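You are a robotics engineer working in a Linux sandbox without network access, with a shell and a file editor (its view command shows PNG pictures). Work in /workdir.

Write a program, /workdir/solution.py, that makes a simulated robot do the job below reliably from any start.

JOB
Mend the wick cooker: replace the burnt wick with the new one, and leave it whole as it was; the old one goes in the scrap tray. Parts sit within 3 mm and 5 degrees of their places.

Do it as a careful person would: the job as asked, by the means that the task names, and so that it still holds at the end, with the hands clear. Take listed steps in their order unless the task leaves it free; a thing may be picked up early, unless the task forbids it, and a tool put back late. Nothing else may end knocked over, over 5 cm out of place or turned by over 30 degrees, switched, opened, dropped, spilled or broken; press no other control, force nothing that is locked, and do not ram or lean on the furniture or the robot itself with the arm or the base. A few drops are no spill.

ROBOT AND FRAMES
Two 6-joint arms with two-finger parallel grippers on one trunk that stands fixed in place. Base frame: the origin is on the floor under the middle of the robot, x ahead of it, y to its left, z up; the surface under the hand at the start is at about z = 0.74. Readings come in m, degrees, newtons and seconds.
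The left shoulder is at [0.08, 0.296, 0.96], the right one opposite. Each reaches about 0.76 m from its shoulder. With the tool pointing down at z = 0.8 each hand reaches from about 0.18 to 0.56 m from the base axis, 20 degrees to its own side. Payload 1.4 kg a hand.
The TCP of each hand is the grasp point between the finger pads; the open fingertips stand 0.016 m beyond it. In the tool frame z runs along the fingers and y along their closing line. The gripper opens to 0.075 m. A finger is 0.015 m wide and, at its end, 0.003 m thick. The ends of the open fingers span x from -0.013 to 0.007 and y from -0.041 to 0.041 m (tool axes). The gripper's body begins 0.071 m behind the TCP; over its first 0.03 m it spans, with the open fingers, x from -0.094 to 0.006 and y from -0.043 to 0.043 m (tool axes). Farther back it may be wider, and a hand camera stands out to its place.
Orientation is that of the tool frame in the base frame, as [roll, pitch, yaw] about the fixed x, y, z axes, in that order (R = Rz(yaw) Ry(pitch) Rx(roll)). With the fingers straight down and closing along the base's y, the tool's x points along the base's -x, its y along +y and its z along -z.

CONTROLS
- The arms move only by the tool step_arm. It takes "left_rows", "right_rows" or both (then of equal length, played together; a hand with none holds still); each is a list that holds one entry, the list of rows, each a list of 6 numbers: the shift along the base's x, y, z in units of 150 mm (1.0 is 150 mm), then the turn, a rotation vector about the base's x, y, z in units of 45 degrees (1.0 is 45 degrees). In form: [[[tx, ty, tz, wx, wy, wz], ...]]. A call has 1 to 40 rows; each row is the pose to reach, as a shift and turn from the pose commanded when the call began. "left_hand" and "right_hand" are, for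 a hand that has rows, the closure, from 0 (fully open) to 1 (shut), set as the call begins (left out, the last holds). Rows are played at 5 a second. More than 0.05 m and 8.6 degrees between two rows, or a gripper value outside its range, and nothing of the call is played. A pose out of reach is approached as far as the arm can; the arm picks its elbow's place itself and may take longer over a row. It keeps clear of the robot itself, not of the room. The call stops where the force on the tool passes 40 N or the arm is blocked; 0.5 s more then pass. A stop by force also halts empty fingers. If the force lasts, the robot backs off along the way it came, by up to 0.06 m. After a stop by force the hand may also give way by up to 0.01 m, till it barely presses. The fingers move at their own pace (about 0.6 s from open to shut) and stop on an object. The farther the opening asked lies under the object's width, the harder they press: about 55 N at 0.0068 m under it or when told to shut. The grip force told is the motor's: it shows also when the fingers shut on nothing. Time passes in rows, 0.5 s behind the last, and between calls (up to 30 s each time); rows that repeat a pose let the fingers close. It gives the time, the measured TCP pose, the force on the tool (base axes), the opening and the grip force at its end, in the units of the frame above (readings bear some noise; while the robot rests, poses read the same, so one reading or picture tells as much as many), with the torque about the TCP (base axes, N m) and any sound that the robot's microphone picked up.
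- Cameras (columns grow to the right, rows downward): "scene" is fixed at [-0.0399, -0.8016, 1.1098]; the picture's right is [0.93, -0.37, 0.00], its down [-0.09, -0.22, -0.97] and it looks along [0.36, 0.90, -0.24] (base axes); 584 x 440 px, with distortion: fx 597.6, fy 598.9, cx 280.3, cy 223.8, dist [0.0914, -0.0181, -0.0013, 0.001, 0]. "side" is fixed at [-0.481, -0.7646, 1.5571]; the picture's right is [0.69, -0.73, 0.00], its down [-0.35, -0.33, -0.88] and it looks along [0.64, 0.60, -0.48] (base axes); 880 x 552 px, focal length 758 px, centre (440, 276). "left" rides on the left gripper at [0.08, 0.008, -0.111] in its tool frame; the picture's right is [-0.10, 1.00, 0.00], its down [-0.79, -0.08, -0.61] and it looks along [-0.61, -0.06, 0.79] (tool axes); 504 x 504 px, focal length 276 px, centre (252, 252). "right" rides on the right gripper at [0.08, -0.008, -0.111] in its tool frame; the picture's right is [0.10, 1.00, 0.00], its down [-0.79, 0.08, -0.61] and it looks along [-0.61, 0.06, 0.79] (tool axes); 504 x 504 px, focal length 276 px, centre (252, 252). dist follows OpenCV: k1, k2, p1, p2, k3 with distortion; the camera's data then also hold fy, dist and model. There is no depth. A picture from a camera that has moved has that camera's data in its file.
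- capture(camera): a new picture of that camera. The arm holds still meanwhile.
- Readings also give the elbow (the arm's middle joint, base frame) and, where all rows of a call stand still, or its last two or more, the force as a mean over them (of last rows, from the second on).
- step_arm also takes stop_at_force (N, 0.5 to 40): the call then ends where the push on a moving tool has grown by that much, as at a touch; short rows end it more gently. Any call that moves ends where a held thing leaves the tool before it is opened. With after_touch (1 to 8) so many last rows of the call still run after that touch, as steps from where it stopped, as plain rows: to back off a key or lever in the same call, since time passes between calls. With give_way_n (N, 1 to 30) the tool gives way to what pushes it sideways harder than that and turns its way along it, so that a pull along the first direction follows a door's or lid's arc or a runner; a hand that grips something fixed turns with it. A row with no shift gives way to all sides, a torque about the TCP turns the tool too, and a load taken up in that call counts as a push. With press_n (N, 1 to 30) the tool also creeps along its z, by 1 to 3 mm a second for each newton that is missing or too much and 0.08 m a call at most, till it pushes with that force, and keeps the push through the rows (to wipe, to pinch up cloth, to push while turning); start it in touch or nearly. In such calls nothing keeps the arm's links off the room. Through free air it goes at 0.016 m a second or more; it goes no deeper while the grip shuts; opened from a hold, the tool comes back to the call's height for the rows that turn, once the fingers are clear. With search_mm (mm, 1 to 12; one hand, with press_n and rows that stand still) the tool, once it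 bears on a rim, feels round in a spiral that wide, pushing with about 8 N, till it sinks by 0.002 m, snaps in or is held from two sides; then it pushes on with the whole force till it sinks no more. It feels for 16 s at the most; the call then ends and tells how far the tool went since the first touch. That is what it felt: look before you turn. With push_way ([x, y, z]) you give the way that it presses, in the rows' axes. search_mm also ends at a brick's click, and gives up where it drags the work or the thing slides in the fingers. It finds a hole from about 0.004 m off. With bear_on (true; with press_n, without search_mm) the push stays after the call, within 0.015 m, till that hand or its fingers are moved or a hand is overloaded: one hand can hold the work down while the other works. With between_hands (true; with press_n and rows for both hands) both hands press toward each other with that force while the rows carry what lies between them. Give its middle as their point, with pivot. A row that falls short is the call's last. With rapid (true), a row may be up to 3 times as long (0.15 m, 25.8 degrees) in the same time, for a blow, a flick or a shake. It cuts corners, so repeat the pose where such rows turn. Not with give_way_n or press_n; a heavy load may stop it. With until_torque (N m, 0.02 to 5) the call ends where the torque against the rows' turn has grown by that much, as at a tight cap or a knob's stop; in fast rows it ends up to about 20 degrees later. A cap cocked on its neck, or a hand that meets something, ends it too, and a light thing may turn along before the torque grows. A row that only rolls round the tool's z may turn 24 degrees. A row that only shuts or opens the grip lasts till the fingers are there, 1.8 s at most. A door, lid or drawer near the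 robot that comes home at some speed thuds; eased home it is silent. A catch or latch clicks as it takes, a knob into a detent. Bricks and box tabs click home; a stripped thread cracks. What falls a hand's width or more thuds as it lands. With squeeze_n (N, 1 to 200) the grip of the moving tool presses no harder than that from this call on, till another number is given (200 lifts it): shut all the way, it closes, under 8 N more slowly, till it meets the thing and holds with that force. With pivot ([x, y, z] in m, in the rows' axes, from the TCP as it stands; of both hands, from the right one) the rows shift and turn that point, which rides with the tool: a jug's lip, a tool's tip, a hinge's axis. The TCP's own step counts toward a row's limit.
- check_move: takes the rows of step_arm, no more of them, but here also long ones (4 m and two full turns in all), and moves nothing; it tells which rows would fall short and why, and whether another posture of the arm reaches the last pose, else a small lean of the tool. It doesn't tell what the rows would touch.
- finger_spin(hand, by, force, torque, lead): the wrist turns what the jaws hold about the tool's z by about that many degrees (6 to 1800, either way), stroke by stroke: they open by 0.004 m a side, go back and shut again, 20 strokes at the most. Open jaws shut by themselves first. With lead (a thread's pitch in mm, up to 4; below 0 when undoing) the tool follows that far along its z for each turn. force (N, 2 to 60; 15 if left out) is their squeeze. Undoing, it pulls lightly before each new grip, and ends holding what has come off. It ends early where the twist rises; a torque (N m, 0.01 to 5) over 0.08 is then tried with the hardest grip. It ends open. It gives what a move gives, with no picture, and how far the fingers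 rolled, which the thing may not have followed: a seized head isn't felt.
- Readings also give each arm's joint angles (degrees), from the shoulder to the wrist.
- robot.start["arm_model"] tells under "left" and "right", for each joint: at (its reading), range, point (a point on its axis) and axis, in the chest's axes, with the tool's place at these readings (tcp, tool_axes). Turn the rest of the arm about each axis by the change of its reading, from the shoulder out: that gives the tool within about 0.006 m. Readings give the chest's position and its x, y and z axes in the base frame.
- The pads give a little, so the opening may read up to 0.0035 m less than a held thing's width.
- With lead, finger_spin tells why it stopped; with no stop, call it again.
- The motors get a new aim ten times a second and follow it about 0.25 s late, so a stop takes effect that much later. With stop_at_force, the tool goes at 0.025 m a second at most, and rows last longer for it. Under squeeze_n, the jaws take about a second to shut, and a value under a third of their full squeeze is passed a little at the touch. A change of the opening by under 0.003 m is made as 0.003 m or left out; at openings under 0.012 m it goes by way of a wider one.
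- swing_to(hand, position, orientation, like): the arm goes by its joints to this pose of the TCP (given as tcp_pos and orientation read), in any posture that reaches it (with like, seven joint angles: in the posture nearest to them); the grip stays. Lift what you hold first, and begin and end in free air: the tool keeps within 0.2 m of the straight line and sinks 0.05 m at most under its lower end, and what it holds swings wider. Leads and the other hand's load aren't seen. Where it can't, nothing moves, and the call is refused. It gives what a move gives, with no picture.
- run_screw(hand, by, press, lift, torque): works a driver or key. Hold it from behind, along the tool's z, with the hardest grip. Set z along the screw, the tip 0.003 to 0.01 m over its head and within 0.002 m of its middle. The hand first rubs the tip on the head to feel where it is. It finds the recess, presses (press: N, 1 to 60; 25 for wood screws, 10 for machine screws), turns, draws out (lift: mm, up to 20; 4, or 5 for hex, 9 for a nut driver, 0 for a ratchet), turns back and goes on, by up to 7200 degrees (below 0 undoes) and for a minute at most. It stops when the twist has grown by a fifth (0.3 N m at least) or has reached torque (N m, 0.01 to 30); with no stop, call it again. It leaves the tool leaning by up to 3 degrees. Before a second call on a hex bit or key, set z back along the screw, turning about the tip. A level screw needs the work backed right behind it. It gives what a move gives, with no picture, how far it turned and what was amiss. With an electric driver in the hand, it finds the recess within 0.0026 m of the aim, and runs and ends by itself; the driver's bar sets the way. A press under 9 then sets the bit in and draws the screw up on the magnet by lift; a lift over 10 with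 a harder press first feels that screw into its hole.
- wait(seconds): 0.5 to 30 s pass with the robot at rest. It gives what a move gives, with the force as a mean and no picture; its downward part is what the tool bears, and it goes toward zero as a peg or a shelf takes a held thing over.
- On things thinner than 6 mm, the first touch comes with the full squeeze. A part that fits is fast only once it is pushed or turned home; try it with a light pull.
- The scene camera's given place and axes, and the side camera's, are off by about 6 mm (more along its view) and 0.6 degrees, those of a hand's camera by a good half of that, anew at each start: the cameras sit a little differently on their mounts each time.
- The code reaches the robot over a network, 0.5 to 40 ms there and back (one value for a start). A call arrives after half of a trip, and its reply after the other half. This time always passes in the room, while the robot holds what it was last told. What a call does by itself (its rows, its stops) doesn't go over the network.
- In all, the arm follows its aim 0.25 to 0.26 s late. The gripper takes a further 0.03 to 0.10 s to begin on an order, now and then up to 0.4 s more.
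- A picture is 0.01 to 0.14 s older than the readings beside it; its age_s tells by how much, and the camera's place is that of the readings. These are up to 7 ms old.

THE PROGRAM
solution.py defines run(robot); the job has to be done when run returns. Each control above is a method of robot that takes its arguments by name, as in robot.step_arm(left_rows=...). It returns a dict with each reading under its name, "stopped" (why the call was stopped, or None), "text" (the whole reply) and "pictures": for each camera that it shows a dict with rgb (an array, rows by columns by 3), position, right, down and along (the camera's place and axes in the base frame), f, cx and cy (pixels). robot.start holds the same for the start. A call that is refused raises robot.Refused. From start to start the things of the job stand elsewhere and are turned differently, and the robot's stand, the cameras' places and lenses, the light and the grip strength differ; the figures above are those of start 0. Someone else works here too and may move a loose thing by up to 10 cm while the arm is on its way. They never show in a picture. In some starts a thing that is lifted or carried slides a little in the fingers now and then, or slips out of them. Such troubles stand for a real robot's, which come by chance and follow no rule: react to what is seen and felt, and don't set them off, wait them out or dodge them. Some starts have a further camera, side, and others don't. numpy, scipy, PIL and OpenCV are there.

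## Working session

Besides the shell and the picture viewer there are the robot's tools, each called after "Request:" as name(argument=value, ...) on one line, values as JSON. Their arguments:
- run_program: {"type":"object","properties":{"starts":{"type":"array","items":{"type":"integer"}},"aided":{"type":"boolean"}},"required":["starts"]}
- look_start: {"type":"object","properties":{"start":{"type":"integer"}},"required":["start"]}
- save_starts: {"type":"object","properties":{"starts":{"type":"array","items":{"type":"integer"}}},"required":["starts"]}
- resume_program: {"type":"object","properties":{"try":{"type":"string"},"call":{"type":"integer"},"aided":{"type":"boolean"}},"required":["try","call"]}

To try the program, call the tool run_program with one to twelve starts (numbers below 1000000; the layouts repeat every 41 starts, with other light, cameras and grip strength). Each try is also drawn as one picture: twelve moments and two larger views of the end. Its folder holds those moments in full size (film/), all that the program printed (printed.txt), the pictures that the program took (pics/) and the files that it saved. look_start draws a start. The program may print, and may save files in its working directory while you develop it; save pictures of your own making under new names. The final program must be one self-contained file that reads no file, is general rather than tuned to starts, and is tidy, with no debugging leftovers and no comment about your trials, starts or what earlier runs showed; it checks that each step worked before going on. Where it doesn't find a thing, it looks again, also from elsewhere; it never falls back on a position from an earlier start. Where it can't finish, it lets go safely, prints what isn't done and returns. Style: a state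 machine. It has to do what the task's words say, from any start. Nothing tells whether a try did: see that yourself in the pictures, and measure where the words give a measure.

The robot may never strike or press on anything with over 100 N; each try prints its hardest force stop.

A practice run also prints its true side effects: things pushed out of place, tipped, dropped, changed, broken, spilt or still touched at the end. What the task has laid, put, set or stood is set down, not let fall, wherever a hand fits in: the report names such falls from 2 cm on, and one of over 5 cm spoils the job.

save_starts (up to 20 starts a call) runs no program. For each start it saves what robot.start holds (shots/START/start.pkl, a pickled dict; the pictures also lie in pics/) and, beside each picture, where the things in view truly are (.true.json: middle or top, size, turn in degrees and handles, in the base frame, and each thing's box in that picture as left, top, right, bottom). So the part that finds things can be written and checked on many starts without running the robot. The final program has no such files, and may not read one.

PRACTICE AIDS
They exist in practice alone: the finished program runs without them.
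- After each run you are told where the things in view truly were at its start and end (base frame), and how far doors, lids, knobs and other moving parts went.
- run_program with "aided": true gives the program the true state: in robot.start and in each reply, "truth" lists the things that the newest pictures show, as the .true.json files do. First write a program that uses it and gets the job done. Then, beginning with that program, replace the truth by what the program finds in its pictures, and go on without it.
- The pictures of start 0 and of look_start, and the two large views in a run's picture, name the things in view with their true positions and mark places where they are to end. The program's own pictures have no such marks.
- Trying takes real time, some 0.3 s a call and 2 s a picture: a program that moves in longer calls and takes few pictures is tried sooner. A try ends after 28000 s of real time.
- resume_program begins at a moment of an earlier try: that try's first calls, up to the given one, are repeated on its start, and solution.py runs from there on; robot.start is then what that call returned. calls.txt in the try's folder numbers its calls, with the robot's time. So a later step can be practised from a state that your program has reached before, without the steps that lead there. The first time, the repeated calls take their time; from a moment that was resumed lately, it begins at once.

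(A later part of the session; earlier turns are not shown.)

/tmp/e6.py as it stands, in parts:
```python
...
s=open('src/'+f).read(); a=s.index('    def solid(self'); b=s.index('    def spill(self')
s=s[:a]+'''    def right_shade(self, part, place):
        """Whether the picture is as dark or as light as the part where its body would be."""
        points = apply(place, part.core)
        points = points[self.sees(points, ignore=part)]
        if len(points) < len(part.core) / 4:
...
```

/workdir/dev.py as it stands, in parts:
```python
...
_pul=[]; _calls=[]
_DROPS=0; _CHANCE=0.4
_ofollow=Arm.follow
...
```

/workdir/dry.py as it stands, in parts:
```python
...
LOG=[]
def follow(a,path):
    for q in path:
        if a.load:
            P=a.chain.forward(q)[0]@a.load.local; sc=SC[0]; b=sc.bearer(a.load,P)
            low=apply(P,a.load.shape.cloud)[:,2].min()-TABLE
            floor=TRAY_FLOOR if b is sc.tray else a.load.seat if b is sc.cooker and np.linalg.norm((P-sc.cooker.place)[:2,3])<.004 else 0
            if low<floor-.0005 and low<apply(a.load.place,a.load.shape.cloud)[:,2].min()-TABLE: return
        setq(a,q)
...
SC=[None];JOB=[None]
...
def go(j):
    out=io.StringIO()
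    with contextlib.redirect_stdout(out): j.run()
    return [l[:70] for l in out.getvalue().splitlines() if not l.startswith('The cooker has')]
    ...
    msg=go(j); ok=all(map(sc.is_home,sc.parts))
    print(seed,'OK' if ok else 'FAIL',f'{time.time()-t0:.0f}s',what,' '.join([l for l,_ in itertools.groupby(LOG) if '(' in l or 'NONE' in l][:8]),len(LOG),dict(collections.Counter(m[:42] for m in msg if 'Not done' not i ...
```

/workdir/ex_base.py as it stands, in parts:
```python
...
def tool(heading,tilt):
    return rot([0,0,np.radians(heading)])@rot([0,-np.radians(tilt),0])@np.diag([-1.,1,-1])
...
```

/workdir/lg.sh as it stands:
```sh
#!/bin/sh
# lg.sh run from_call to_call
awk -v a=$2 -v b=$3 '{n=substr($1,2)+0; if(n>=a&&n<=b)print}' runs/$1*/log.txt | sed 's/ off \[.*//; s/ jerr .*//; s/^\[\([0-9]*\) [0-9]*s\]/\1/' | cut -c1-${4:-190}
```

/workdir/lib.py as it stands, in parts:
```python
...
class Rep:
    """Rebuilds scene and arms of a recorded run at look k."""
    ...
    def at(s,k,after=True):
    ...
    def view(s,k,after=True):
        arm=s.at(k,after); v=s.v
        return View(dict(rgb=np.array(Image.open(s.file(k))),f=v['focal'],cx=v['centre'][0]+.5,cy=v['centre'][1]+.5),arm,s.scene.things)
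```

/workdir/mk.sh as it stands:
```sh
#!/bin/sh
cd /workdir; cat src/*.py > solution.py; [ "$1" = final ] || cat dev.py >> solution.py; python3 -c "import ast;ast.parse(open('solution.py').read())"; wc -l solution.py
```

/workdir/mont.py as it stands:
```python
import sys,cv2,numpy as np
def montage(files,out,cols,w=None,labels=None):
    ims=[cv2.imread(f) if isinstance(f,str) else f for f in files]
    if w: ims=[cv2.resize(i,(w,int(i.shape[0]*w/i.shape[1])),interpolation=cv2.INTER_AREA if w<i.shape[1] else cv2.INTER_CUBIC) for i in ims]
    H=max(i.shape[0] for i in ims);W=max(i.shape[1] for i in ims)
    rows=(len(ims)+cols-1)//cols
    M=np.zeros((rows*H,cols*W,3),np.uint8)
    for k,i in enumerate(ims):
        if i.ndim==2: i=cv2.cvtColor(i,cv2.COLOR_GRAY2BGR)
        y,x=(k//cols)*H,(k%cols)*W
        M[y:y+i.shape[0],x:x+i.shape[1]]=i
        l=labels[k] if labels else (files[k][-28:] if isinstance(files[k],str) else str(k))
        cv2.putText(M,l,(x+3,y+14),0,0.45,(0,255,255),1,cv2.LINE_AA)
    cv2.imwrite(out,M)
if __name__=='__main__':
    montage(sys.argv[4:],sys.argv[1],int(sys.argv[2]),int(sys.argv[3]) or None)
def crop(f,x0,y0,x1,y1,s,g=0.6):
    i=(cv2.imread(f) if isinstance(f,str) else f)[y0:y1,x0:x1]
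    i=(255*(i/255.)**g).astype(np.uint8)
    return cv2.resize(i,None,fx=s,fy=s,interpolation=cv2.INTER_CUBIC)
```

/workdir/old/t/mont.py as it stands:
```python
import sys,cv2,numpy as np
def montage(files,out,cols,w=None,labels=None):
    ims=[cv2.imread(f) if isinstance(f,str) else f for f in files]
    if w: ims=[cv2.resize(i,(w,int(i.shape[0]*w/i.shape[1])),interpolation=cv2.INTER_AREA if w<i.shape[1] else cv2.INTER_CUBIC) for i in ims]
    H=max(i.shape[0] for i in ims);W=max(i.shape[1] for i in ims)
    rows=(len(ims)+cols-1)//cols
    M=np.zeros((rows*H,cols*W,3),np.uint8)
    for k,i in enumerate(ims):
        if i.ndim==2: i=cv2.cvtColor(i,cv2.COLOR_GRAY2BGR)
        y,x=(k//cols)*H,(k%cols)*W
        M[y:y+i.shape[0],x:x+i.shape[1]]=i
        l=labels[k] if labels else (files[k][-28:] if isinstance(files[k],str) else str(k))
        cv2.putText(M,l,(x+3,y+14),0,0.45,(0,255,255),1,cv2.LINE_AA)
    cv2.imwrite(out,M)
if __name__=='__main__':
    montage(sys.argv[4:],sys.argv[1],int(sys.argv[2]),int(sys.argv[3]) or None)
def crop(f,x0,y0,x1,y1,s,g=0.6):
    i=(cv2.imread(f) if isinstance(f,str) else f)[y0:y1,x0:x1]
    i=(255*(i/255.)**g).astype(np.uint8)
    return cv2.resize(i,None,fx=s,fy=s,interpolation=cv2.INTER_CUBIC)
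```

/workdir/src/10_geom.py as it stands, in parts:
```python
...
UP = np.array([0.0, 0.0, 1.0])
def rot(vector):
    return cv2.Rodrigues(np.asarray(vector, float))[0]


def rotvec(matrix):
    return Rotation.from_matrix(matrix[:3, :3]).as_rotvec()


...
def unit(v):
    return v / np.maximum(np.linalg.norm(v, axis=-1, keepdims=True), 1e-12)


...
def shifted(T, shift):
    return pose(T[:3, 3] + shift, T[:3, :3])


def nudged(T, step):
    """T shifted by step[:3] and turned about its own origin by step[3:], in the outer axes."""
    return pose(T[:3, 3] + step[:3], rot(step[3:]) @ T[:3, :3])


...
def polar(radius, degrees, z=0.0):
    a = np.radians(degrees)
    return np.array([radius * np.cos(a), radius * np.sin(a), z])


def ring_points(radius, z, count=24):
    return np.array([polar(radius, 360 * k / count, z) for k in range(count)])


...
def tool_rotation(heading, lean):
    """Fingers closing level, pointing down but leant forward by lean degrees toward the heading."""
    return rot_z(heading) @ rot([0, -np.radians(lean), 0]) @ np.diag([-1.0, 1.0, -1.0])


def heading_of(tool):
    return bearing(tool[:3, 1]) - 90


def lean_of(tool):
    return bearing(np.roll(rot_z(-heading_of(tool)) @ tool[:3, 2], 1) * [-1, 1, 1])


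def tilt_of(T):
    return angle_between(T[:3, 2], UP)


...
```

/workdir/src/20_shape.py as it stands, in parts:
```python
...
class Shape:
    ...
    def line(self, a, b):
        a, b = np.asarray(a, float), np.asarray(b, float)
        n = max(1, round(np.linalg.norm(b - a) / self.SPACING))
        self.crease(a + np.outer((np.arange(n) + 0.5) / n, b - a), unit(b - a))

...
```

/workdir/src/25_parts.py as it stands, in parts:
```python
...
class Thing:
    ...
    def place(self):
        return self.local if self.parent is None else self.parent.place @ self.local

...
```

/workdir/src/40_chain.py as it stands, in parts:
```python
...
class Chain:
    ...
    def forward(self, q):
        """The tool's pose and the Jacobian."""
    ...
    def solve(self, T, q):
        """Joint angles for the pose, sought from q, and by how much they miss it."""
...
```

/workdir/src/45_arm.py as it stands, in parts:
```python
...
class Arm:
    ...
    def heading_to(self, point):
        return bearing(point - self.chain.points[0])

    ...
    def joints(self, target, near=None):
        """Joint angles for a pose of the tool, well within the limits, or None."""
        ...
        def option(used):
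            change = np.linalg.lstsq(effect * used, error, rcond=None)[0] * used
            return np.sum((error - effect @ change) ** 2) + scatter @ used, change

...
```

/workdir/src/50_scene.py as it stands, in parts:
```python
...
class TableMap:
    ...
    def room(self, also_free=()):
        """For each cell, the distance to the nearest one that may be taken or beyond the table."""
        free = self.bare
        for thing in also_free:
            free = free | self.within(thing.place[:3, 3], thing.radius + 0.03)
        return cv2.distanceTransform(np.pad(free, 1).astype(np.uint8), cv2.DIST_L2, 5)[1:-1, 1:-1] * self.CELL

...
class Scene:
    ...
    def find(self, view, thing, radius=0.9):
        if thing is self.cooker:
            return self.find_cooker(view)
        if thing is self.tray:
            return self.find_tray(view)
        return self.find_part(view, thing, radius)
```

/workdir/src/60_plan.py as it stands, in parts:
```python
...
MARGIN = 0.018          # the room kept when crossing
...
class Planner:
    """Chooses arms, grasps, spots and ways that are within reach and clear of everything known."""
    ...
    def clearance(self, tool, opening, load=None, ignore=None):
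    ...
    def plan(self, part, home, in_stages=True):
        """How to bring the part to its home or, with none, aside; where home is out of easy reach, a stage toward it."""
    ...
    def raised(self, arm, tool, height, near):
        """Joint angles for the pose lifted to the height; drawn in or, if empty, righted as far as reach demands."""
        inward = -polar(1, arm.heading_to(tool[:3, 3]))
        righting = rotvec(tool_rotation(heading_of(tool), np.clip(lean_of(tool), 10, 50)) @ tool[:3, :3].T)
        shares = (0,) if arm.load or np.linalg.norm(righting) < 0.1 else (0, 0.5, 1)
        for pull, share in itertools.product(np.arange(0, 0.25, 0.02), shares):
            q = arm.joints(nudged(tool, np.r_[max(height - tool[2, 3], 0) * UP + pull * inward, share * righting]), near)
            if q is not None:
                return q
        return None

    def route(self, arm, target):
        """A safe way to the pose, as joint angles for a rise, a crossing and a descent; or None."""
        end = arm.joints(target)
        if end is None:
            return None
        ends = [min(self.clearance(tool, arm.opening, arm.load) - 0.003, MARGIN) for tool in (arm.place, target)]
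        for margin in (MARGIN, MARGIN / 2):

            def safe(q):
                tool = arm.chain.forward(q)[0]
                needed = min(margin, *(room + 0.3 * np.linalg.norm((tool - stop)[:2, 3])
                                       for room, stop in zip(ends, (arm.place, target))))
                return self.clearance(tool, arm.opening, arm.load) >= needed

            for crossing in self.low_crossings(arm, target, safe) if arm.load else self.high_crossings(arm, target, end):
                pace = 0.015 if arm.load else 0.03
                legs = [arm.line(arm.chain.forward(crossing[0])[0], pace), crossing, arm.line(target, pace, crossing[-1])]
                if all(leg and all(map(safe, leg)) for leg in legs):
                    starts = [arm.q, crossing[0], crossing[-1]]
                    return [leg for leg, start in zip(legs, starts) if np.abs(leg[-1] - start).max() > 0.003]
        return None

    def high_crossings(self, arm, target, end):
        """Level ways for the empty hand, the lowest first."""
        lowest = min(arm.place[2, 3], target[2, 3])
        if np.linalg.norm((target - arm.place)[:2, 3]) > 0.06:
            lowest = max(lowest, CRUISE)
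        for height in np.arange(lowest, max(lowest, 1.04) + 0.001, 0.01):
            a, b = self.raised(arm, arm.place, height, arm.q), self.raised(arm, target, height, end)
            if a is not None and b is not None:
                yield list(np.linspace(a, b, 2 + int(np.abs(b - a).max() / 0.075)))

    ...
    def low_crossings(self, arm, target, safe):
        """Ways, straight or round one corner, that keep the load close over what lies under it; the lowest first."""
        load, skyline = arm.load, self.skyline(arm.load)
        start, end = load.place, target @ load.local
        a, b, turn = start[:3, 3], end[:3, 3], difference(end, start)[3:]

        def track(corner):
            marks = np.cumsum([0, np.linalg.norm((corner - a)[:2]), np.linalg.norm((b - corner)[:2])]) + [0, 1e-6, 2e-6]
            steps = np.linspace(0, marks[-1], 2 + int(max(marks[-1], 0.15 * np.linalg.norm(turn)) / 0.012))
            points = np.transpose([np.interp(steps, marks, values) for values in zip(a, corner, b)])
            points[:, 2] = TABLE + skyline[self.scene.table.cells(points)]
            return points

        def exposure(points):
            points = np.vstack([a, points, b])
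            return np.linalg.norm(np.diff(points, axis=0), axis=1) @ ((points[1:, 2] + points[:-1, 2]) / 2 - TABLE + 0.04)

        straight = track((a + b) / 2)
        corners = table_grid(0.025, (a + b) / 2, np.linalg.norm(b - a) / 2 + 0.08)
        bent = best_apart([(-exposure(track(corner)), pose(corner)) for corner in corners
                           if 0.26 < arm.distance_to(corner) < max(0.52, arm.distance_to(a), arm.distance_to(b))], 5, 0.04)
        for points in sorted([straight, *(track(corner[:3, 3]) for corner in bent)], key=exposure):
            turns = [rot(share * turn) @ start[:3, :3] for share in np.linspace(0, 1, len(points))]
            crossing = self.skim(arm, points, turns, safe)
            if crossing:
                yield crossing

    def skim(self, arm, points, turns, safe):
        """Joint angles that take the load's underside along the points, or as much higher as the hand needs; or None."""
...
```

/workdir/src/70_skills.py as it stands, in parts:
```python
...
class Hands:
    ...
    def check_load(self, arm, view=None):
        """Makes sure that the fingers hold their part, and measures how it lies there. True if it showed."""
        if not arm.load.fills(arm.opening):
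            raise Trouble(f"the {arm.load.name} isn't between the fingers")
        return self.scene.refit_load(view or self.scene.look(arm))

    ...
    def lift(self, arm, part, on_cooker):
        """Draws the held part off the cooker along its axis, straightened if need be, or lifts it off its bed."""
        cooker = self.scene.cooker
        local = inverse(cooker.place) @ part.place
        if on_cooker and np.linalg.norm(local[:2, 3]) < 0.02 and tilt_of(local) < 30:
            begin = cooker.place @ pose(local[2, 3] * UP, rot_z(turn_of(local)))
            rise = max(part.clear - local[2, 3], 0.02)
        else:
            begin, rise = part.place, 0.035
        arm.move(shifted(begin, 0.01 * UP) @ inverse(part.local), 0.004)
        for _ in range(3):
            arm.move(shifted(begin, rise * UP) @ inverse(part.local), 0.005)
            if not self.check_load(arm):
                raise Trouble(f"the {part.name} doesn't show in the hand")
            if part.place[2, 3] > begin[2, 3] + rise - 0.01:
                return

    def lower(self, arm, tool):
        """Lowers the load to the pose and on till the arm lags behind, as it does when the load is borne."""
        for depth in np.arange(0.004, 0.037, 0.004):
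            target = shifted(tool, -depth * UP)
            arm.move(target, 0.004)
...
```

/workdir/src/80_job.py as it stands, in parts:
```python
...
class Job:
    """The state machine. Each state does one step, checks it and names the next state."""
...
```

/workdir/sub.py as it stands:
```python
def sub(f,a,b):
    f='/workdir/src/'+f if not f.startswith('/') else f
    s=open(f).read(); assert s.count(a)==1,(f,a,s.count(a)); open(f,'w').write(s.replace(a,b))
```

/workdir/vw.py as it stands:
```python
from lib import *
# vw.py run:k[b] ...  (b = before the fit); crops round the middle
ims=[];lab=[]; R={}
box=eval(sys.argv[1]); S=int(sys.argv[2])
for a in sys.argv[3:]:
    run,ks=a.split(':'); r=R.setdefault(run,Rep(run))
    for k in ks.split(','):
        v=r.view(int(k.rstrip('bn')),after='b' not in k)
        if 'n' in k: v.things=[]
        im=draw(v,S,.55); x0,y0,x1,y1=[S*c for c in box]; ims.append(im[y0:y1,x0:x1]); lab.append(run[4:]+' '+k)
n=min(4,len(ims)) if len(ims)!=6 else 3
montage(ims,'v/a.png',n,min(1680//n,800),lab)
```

Request:
run_program(starts=[246,250,251,252,254,260])

```text
start 246: the program ran to its end; ended at 377 s after 221 calls; force stops 0; side effects: none; picture: runs/016_start246/film.png
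truly, at the start (base frame, m): wick cooker middle [0.351, 0.197, 0.816], turned -120.0 degrees; new wick middle [0.327, 0.008, 0.765], turned -27.0 degrees; burner chimney middle [0.358, 0.193, 0.844], turned -120.0 degrees; pan support middle [0.358, 0.192, 0.897], turned -120.0 degrees; burnt wick middle [0.358, 0.193, 0.82], turned -120.0 degrees; stove scrap top [0.25, -0.13, 0.744], turned -90.0 degrees; scrap tray middle [0.25, -0.13, 0.754], turned -90.0 degrees; cooker leaflet middle [0.627, 0.169, 0.873], turned -94.0 degrees
truly, at the end (base frame, m): wick cooker middle [0.351, 0.197, 0.816], turned -120.0 degrees; new wick middle [0.358, 0.194, 0.82], turned 21.0 degrees; burner chimney middle [0.356, 0.193, 0.844], turned -120.0 degrees; pan support middle [0.358, 0.193, 0.897], turned -120.0 degrees; burnt wick middle [0.248, -0.127, 0.769], turned 173.0 degrees; stove scrap top [0.25, -0.13, 0.744], turned -90.0 degrees
The cooker has its new wick and is whole again; the burnt wick is in the scrap tray.
calls 221 looks 69 robot s 376.9 real s 476 cpu 26

start 250: the program ran to its end; ended at 347 s after 201 calls; force stops 0; side effects: none; picture: runs/016_start250/film.png
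truly, at the start (base frame, m): wick cooker middle [0.434, 0.181, 0.816], turned -71.0 degrees; new wick middle [0.487, -0.067, 0.765], turned -176.0 degrees; burner chimney middle [0.441, 0.183, 0.844], turned -71.0 degrees; pan support middle [0.441, 0.184, 0.897], turned -71.0 degrees; burnt wick middle [0.441, 0.183, 0.82], turned -71.0 degrees; stove scrap top [0.3, -0.18, 0.744], turned -90.0 degrees; scrap tray middle [0.3, -0.18, 0.754], turned -90.0 degrees
truly, at the end (base frame, m): wick cooker middle [0.434, 0.181, 0.816], turned -71.0 degrees; new wick middle [0.44, 0.184, 0.82], turned -152.0 degrees; burner chimney middle [0.44, 0.184, 0.844], turned -71.0 degrees; pan support middle [0.441, 0.183, 0.897], turned -71.0 degrees; burnt wick middle [0.302, -0.182, 0.769], turned -118.0 degrees; stove scrap top [0.3, -0.18, 0.744], turned -90.0 degrees; scrap tray middle [0.3, -0.18, 0.754], turned -90.0 degrees
The cooker has its new wick and is whole again; the burnt wick is in the scrap tray.
calls 201 looks 69 robot s 347.2 real s 434 cpu 25

start 251: the program ran to its end; ended at 404 s after 242 calls; force stops 0; side effects: none; picture: runs/016_start251/film.png
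truly, at the start (base frame, m): wick cooker middle [0.472, 0.242, 0.816], turned -132.0 degrees; new wick middle [0.393, 0.034, 0.765], turned 122.0 degrees; burner chimney middle [0.478, 0.237, 0.844], turned -132.0 degrees; pan support middle [0.479, 0.236, 0.897], turned -132.0 degrees; burnt wick middle [0.478, 0.237, 0.82], turned -132.0 degrees; stove scrap top [0.4, -0.13, 0.744], turned -90.0 degrees; scrap tray middle [0.4, -0.13, 0.754], turned -90.0 degrees
truly, at the end (base frame, m): wick cooker middle [0.472, 0.242, 0.816], turned -132.0 degrees; new wick middle [0.478, 0.237, 0.82], turned 154.0 degrees; burner chimney middle [0.478, 0.236, 0.844], turned -132.0 degrees; pan support middle [0.479, 0.236, 0.897], turned -132.0 degrees; burnt wick middle [0.399, -0.13, 0.769], turned -180.0 degrees; stove scrap top [0.4, -0.13, 0.744], turned -90.0 degrees
take: the cooker isn't where it was
take: the left arm stopped in row 9 (left hand): the held thing left the tool; the commanded pose is now the measured one
The cooker has its new wick and is whole again; the burnt wick is in the scrap tray.
calls 242 looks 77 robot s 403.7 real s 505 cpu 32

start 252: the program ran to its end; ended at 366 s after 209 calls; force stops 0; side effects: none; picture: runs/016_start252/film.png
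truly, at the start (base frame, m): wick cooker middle [0.441, 0.12, 0.816], turned -79.0 degrees; new wick middle [0.414, -0.037, 0.765], turned -89.0 degrees; burner chimney middle [0.448, 0.121, 0.844], turned -79.0 degrees; pan support middle [0.449, 0.122, 0.897], turned -79.0 degrees; burnt wick middle [0.448, 0.121, 0.82], turned -79.0 degrees; stove scrap top [0.35, -0.18, 0.744], turned -90.0 degrees; scrap tray middle [0.35, -0.18, 0.754], turned -90.0 degrees
truly, at the end (base frame, m): wick cooker middle [0.441, 0.12, 0.816], turned -79.0 degrees; new wick middle [0.448, 0.122, 0.82], turned -71.0 degrees; burner chimney middle [0.447, 0.122, 0.844], turned -79.0 degrees; pan support middle [0.449, 0.122, 0.897], turned -79.0 degrees; burnt wick middle [0.352, -0.178, 0.769], turned -113.0 degrees; stove scrap top [0.35, -0.18, 0.744], turned -90.0 degrees; scrap tray middle [0.35, -0.18, 0.754], turned -90.0 degrees
take: the pan support isn't where it was
The cooker has its new wick and is whole again; the burnt wick is in the scrap tray.
calls 209 looks 71 robot s 366.2 real s 469 cpu 28

start 254: the program ran to its end; ended at 232 s after 100 calls; force stops 0; side effects: none; picture: runs/016_start254/film.png
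truly, at the start (base frame, m): wick cooker middle [0.389, 0.145, 0.816], turned -45.0 degrees; new wick middle [0.497, -0.065, 0.765], turned -139.0 degrees; burner chimney middle [0.394, 0.15, 0.844], turned -45.0 degrees; pan support middle [0.395, 0.15, 0.897], turned -45.0 degrees; burnt wick middle [0.394, 0.15, 0.82], turned -45.0 degrees; stove scrap top [0.35, -0.13, 0.744], turned -90.0 degrees; scrap tray middle [0.35, -0.13, 0.754], turned -90.0 degrees
truly, at the end (base frame, m): wick cooker middle [0.389, 0.145, 0.816], turned -45.0 degrees; new wick middle [0.497, -0.065, 0.765], turned -139.0 degrees; burner chimney middle [0.394, 0.151, 0.844], turned -45.0 degrees; pan support middle [0.365, 0.128, 0.877], turned -23.0 degrees; burnt wick middle [0.394, 0.15, 0.82], turned -45.0 degrees; stove scrap top [0.35, -0.13, 0.744], turned -90.0 degrees
set_down: the left arm stopped in row 7 (left hand): the held thing left the tool; the commanded pose is now the measured one
set_down: the left hand has no clear way
set_down: the left hand has no clear way
set_down: the left hand has no clear way
set_down: the left hand has no clear way
set_down: the left hand has no clear way
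set_down: the left hand has no clear way
set_down: the left hand has no clear way
set_down: the left hand has no clear way
set_down: the left hand has no clear way
Not done: the pan support isn't in its place; the burnt wick isn't in its place; the new wick isn't in its place; the cooker still has its burnt wick
calls 100 looks 31 robot s 231.5 real s 330 cpu 67

start 260: the program ran to its end; ended at 420 s after 248 calls; force stops 0; side effects: none; picture: runs/016_start260/film.png
truly, at the start (base frame, m): wick cooker middle [0.392, 0.158, 0.816], turned -104.0 degrees; new wick middle [0.331, -0.025, 0.765], turned -21.0 degrees; burner chimney middle [0.399, 0.156, 0.844], turned -104.0 degrees; pan support middle [0.4, 0.156, 0.897], turned -104.0 degrees; burnt wick middle [0.399, 0.156, 0.82], turned -104.0 degrees; stove scrap top [0.25, -0.23, 0.744], turned -90.0 degrees; scrap tray middle [0.25, -0.23, 0.754], turned -90.0 degrees; cooker leaflet middle [0.669, -0.019, 0.873], turned -93.0 degrees
truly, at the end (base frame, m): wick cooker middle [0.392, 0.158, 0.816], turned -104.0 degrees; new wick middle [0.399, 0.156, 0.82], turned -14.0 degrees; burner chimney middle [0.399, 0.157, 0.844], turned -104.0 degrees; pan support middle [0.4, 0.156, 0.897], turned -103.0 degrees; burnt wick middle [0.251, -0.228, 0.769], turned -131.0 degrees; stove scrap top [0.25, -0.23, 0.744], turned -90.0 degrees; scrap tray middle [0.25, -0.23, 0.754], turned -90.0 degrees
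fit: the chimney doesn't enter its seat
The cooker has its new wick and is whole again; the burnt wick is in the scrap tray.
calls 248 looks 75 robot s 419.9 real s 561 cpu 37
```

```bash
cd /workdir && ./lg.sh 016_start254 28 75 200 | grep -v "^[0-9]*  *settle" | head -70; python3 vw.py "(40,0,464,380)" 2 016_start254:14,15,17,18,19,20
```

```text
28   grip l 0 -> 0.0065
29 LOOK 12 left [405.4 142.8 905.9]
29    fit pan support q0.72 d[0.0 0.1 -0.0 -0.1 0.0 -0.2] REL[-0.1 0.1 139.8] tilt0.1 turn0.1
30   follow l 3 err [1.1 0.8 -0.8]
31   follow l 7 err [0.8 1.0 -1.2]
32 LOOK 13 left [406.3 143.6 944.8]
32    fit pan support q0.76 d[0.0 -0.0 -0.0 -0.1 -0.0 -0.1] REL[-0.2 1.2 178.8] tilt0.0 turn0.3
32  plan pan support left cost 1.7 lean 20 swing -0 to table [395.0 400.0 740.0]
32 == set_down left  
33   follow l 1 err [-0.5 0.3 -0.3]
34 !!TEXT stopped in row 7 (left hand): the held thing left the tool; the commanded pose is now the measured one []
34 !!TROUBLE the left arm stopped in row 7 (left hand): the held thing left the tool; the commanded pose is now the measured one
34 == recover left
35   grip l 0 -> 0.0
36   grip l 0.04 -> 0.04
37 LOOK 14 left [407.5 184.3 957.4]
37    fit cooker q0.56 d[0.4 0.1 -0.1 -0.1 -0.0 -0.8] at[387.3 147.9] -46.4
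37    nofit  []
37 == recover right
37 == search pan support
38   follow l 6 err [0.9 1.9 -0.6]
39 LOOK 15 left [308.7 209.9 995.1]
39    fit cooker q0.60 d[-1.6 -0.8 -0.0 -0.0 -0.0 0.7] at[385.7 147.1] -45.8
39    nofit  []
40   follow l 17 err [1.8 0.1 1.3]
41   follow r 25 err [-6.4 5.1 -3.2]
42 LOOK 16 right [310.3 98.7 977.2]
42    nofit ['cooker'] [0.43, 0.43, 0.43, 0.43, 0.43, 0.43]
42    fit pan support q0.57 at[359.7 137.1] 89.0 z132 tilt47
42  plan pan support left cost 9.2 lean 25 swing 0 to table [455.0 400.0 740.0]
42 == pick left pan support 
43   follow r 25 err [-2.5 -2.4 -1.2]
44   follow l 22 err [2.3 -1.8 2.9]
45   follow l 3 err [0.2 1.8 -1.5]
46   grip l 0.04 -> 0.04
47 LOOK 17 left [322.8 131.6 956.8]
47    fit cooker q0.72 d[-0.6 -3.0 0.0 -0.0 0.0 -0.3] at[385.1 144.1] -46.0 | pan support q0.65 d[-1.2 -3.2 -7.9 0.2 -0.2 -0.3] loc[-12.3 -28.9 124.8] tilt46.6 turn14.6
48   follow l 3 err [-0.5 0.9 0.3]
49 LOOK 18 left [325.6 129.5 931.6]
49    fit cooker q0.73 d[0.4 0.5 0.0 -0.0 0.0 0.0] at[385.5 144.7] -46.0 | pan support q0.65 d[0.3 -0.2 -0.2 0.2 -0.1 0.2] loc[-12.0 -29.1 124.5] tilt46.7 turn15.0
50   follow l 5 err [-2.5 2.0 0.9]
52 LOOK 19 left [338.6 133.6 900.2]
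52    fit cooker q0.72 d[0.2 0.3 -0.1 -0.0 0.0 -0.3] at[385.7 144.9] -46.3 | pan support q0.62 d[0.1 -0.3 0.0 0.1 0.0 0.2] loc[-11.8 -29.4 124.6] tilt46.8 turn15.2
53   grip l 0 -> 0.0065
54 LOOK 20 left [338.6 134.0 900.7]
54    fit pan support q0.61 d[-0.0 -0.1 -0.2 -0.5 0.1 0.2] z124.5 tilt47.1
55   follow l 3 err [-0.1 0.1 -2.7]
56   follow l 6 err [-0.0 0.6 -3.4]
57 LOOK 21 left [338.6 134.6 932.3]
57    fit pan support q0.64 d[0.0 0.0 -0.0 -0.1 0.0 0.0] z156.1 tilt47.4
57  plan pan support left cost 2.0 lean 25 swing 0 to table [455.0 385.0 740.0]
57 == set_down left  
57 !!TROUBLE the left hand has no clear way
57 == recover left
58   grip l 0 -> 0.0065
59 LOOK 22 left [339.0 134.9 932.1]
59    fit pan support q0.64 d[0.0 0.0 0.0 -0.0 0.0 0.0] z155.9 tilt47.4
60   follow l 7 err [1.9 -0.9 -1.5]
60 == recover right
60  plan pan support left cost 2.1 lean 25 swing 0 to table [515.0 370.0 740.0]
60 == set_down left  
60 !!TROUBLE the left hand has no clear way
60 == recover left
61   grip l 0 -> 0.0065
62 LOOK 23 left [341.1 134.1 970.3]
62    fit pan support q0.64 d[-0.0 0.0 0.0 -0.0 -0.0 0.0] REL[-10.3 -27.8 194.3] tilt47.4 turn15.0
62 == recover right
62  plan pan support left cost 2.3 lean 25 swing 0 to table [440.0 445.0 740.0]
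62 == set_down left  
62 !!TROUBLE the left hand has no clear way
```

View /workdir/v/a.png

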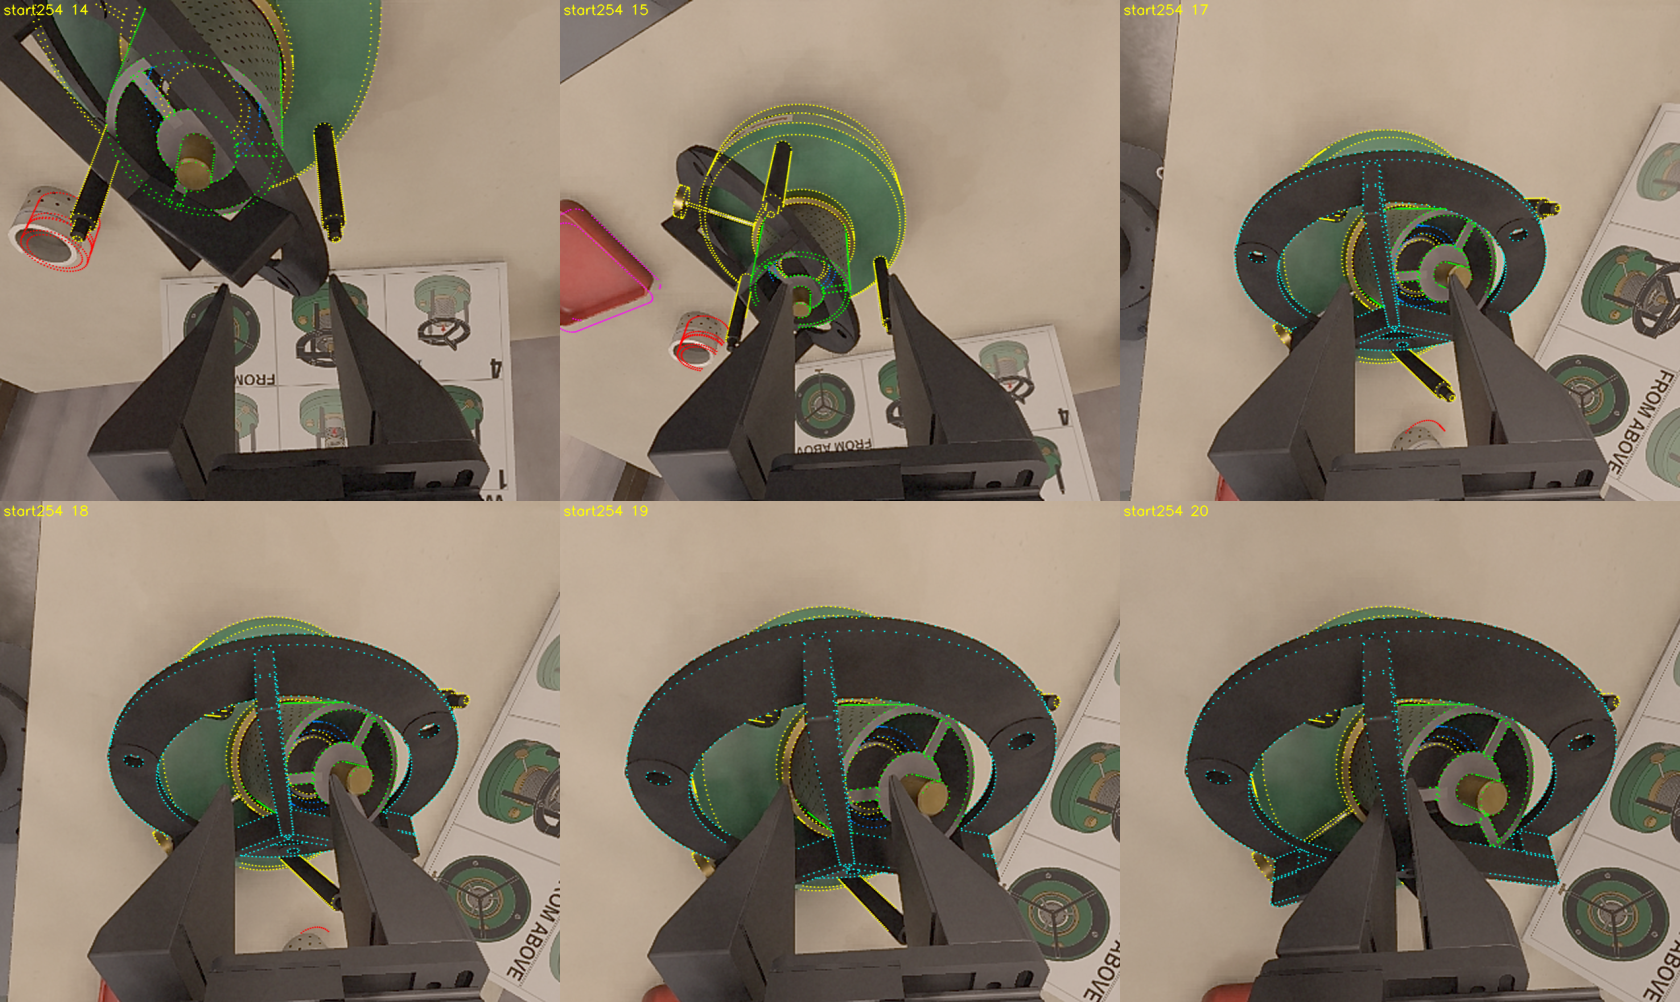

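```bash
cd /workdir && cat > /tmp/d.py <<'EOF'
import sys; sys.path.insert(0,'/workdir')
from lib import *
r=Rep('016_start254')
for k in (21,23):
    arm=r.at(k); part=arm.load; pl=r.planner; part.fallen=False
    p=pl.plan(part,None); target=shifted(p.place,.035*UP)@p.grasp
    print('plan',p.place[:3,3],lean_of(target),lean_of(arm.place),heading_of(arm.place),np.degrees(arm.q), 'room',pl.clearance(arm.place,arm.opening,arm.load))
    osk=Planner.skim; orz=Planner.raised
    def sk(s,arm,points,turns,safe):
        x=osk(s,arm,points,turns,safe); print('  skim',len(points),None if x is None else len(x), None if x is None else [int(safe(q)) for q in x], None if x is None else (arm.line(arm.chain.forward(x[0])[0],.015) and [int(safe(q)) for q in arm.line(arm.chain.forward(x[0])[0],.015)])); return x
    def rz(s,arm,tool,h,near):
        q=orz(s,arm,tool,h,near)
        if q is None: print('    raised fails',tool[:3,3],h,lean_of(tool),np.degrees(arm.chain.solve(shifted(tool,(h-tool[2,3])*UP),near)[0]))
        return q
    Planner.skim=sk; Planner.raised=rz
    print(pl.route(arm,target) is not None); Planner.skim=osk; Planner.raised=orz
EOF
python3 /tmp/d.py 2>&1 | cut -c1-260 | awk '!s[$0]++' | head -40
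```

```text
plan [0.38 0.4  0.74] 25.410880296621187 -18.23654723303792 -71.52907172630147 [ 47.3   24.8   92.79  68.82 118.79 -18.91] room 0.0014356179363116716
    raised fails [0.34 0.13 1.02] 1.022271679093895 -18.236547233037907 [ 47.3   23.41  74.19  88.   118.79 -18.91]
  skim 24 None None None
  skim 26 None None None
False
plan [0.38 0.4  0.74] 25.416106321958296 -18.064956487951807 -71.32446881536625 [ 47.05  23.72  85.54  76.91 118.82 -19.05] room 0.0012719263101116651
    raised fails [0.34 0.13 1.02] 1.022150726077192 -18.06495648795181 [ 47.05  23.81  73.61  88.   118.82 -19.05]
```

```bash
cd /workdir && cat > /tmp/e9.py <<'EOF'
import sys; sys.path.insert(0,'/workdir')
from sub import sub
f='10_geom.py'
sub(f,'''def tilt_of(T):''','''def righting(tool):
    """The turn that brings a hand which is rolled, or leans back or far forward, to an easy attitude."""
    return rotvec(tool_rotation(heading_of(tool), np.clip(lean_of(tool), 10, 50)) @ tool[:3, :3].T)


def tilt_of(T):''')
f='60_plan.py'
sub(f,'''        inward = -polar(1, arm.heading_to(tool[:3, 3]))
        righting = rotvec(tool_rotation(heading_of(tool), np.clip(lean_of(tool), 10, 50)) @ tool[:3, :3].T)
        shares = (0,) if arm.load or np.linalg.norm(righting) < 0.1 else (0, 0.5, 1)
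''','''        inward, turn = -polar(1, arm.heading_to(tool[:3, 3])), righting(tool)
        shares = (0,) if arm.load or np.linalg.norm(turn) < 0.1 else (0, 0.5, 1)
''')
sub(f,'pull * inward, share * righting]','pull * inward, share * turn]')
sub(f,'''    def route(self, arm, target):''','''    def way_out(self, arm):
        """Joint angles that work the load up and free of what it leant on, step by step to where it has most room."""
        path, tool = [arm.q], arm.place
        while len(path) < 20 and self.clearance(tool, arm.opening, arm.load) < MARGIN + 0.004:
            options = []
            for shift, share in itertools.product([np.zeros(3), *ring_points(0.005, 0, 6)], (0, 1)):
                step = nudged(tool, np.r_[shift + 0.008 * UP, share * 0.07 * unit(righting(tool))])
                q = arm.joints(step, path[-1])
                if q is not None:
                    options.append((self.clearance(step, arm.opening, arm.load) - 0.0005 * shift.any(), q, step))
            if not options:
                break
            _, q, tool = max(options, key=lambda option: option[0])
            path.append(q)
        return path[1:]

    def route(self, arm, target):''')
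sub(f,'''        for points in sorted([straight, *(track(corner[:3, 3]) for corner in bent)], key=exposure):
            turns = [rot(share * turn) @ start[:3, :3] for share in np.linspace(0, 1, len(points))]
            crossing = self.skim(arm, points, turns, safe)
            if crossing:
                yield crossing
''','''        tracks = sorted([straight, *(track(corner[:3, 3]) for corner in bent)], key=exposure)
        timings = [(0, 1), (1, 1), (0, 0)] if np.linalg.norm(turn[:2]) > 0.2 else [(0, 1)]
        for points, (first, last) in itertools.product(tracks, timings):
            turns = [rot(share * turn) @ start[:3, :3] for share in np.linspace(first, last, len(points))]
            crossing = self.skim(arm, points, turns, safe)
            if crossing:
                yield crossing
''')
sub(f,'''the lowest first."""
        load, skyline''','''the lowest first.

        A load that has to be righted turns on the way, before it or after it."""
        load, skyline''')
f='70_skills.py'
sub(f,'''        if on_cooker and np.linalg.norm(local[:2, 3]) < 0.02 and tilt_of(local) < 30:
            begin''','''        on_axis = on_cooker and np.linalg.norm(local[:2, 3]) < 0.02 and tilt_of(local) < 30
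        if on_axis:
            begin''')
sub(f,'''            if part.place[2, 3] > begin[2, 3] + rise - 0.01:
                return
''','''            if part.place[2, 3] > begin[2, 3] + rise - 0.01:
                break
        path = not on_axis and self.planner.way_out(arm)
        if path:
            arm.follow(path)
            self.check_load(arm)
''')
EOF
python3 /tmp/e9.py; cat > t20.py <<'EOF'
from dry import *
# dry continuation from a recorded look: t20.py run k
for a in sys.argv[1:]:
    run,k,*name=a.split(':'); r=Rep(run); k=int(k); LOG.clear(); t0=time.time()
    if name:
        import lib; part=getattr(r.scene,name[0]); r.at(k-1); last=r.v['last'][part.name] if not part.known else part.place
        v=r.view(k,False); part.parent,part.local=None,None; part.fallen=True; part.last_seen=last; r.scene.find(v,part,.2)
    else: r.at(k)
    r.Refused=KeyError; j=Job(r); j.hands,j.scene,j.planner=r.hands,r.scene,r.planner
    for arm in r.hands.arms: arm.mount=arm.mount if arm.mount is not None else r.hands.arms[0].mount
    SC[0]=r.scene; JOB[0]=j; j.prepare=j.restart=j.decide
    ow=Planner.way_out
    def wo(s,arm):
        p=ow(s,arm)
        if p: LOG.append('(out '+' '.join(f'{s.clearance(arm.chain.forward(q)[0],arm.opening,arm.load)*1e3:.0f}' for q in [arm.q]+p)+')')
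        return p
    Planner.way_out=wo
    msg=go(j); Planner.way_out=ow
    print(a,all(map(r.scene.is_home,r.scene.parts)),f'{time.time()-t0:.0f}s',' '.join([l for l,_ in itertools.groupby(LOG) if '(' in l or 'NONE' in l][:8]),len(LOG),dict(collections.Counter(m[:42] for m in msg)))
EOF
python3 t20.py 016_start254:19 & python3 t20.py 014_start215:14:support; wait
```

```text
016_start254:19 True 7s pan<l(l-18,t0,c9) (out 1 5 7 11 15 20 26) pan>ltab(l25,t0,c2) 13 {}
014_start215:14:support True 24s pan<l(l39,t0,c14) (out 4 10 12 18 26) pan>ltab(l-20,t0,c3) 13 {}
```

```bash
cd /workdir && sed -i 's/^_DROPS=0; _CHANCE=0.4/_DROPS=2; _CHANCE=0.4/' dev.py && ./mk.sh
```

```text
2155 solution.py
```

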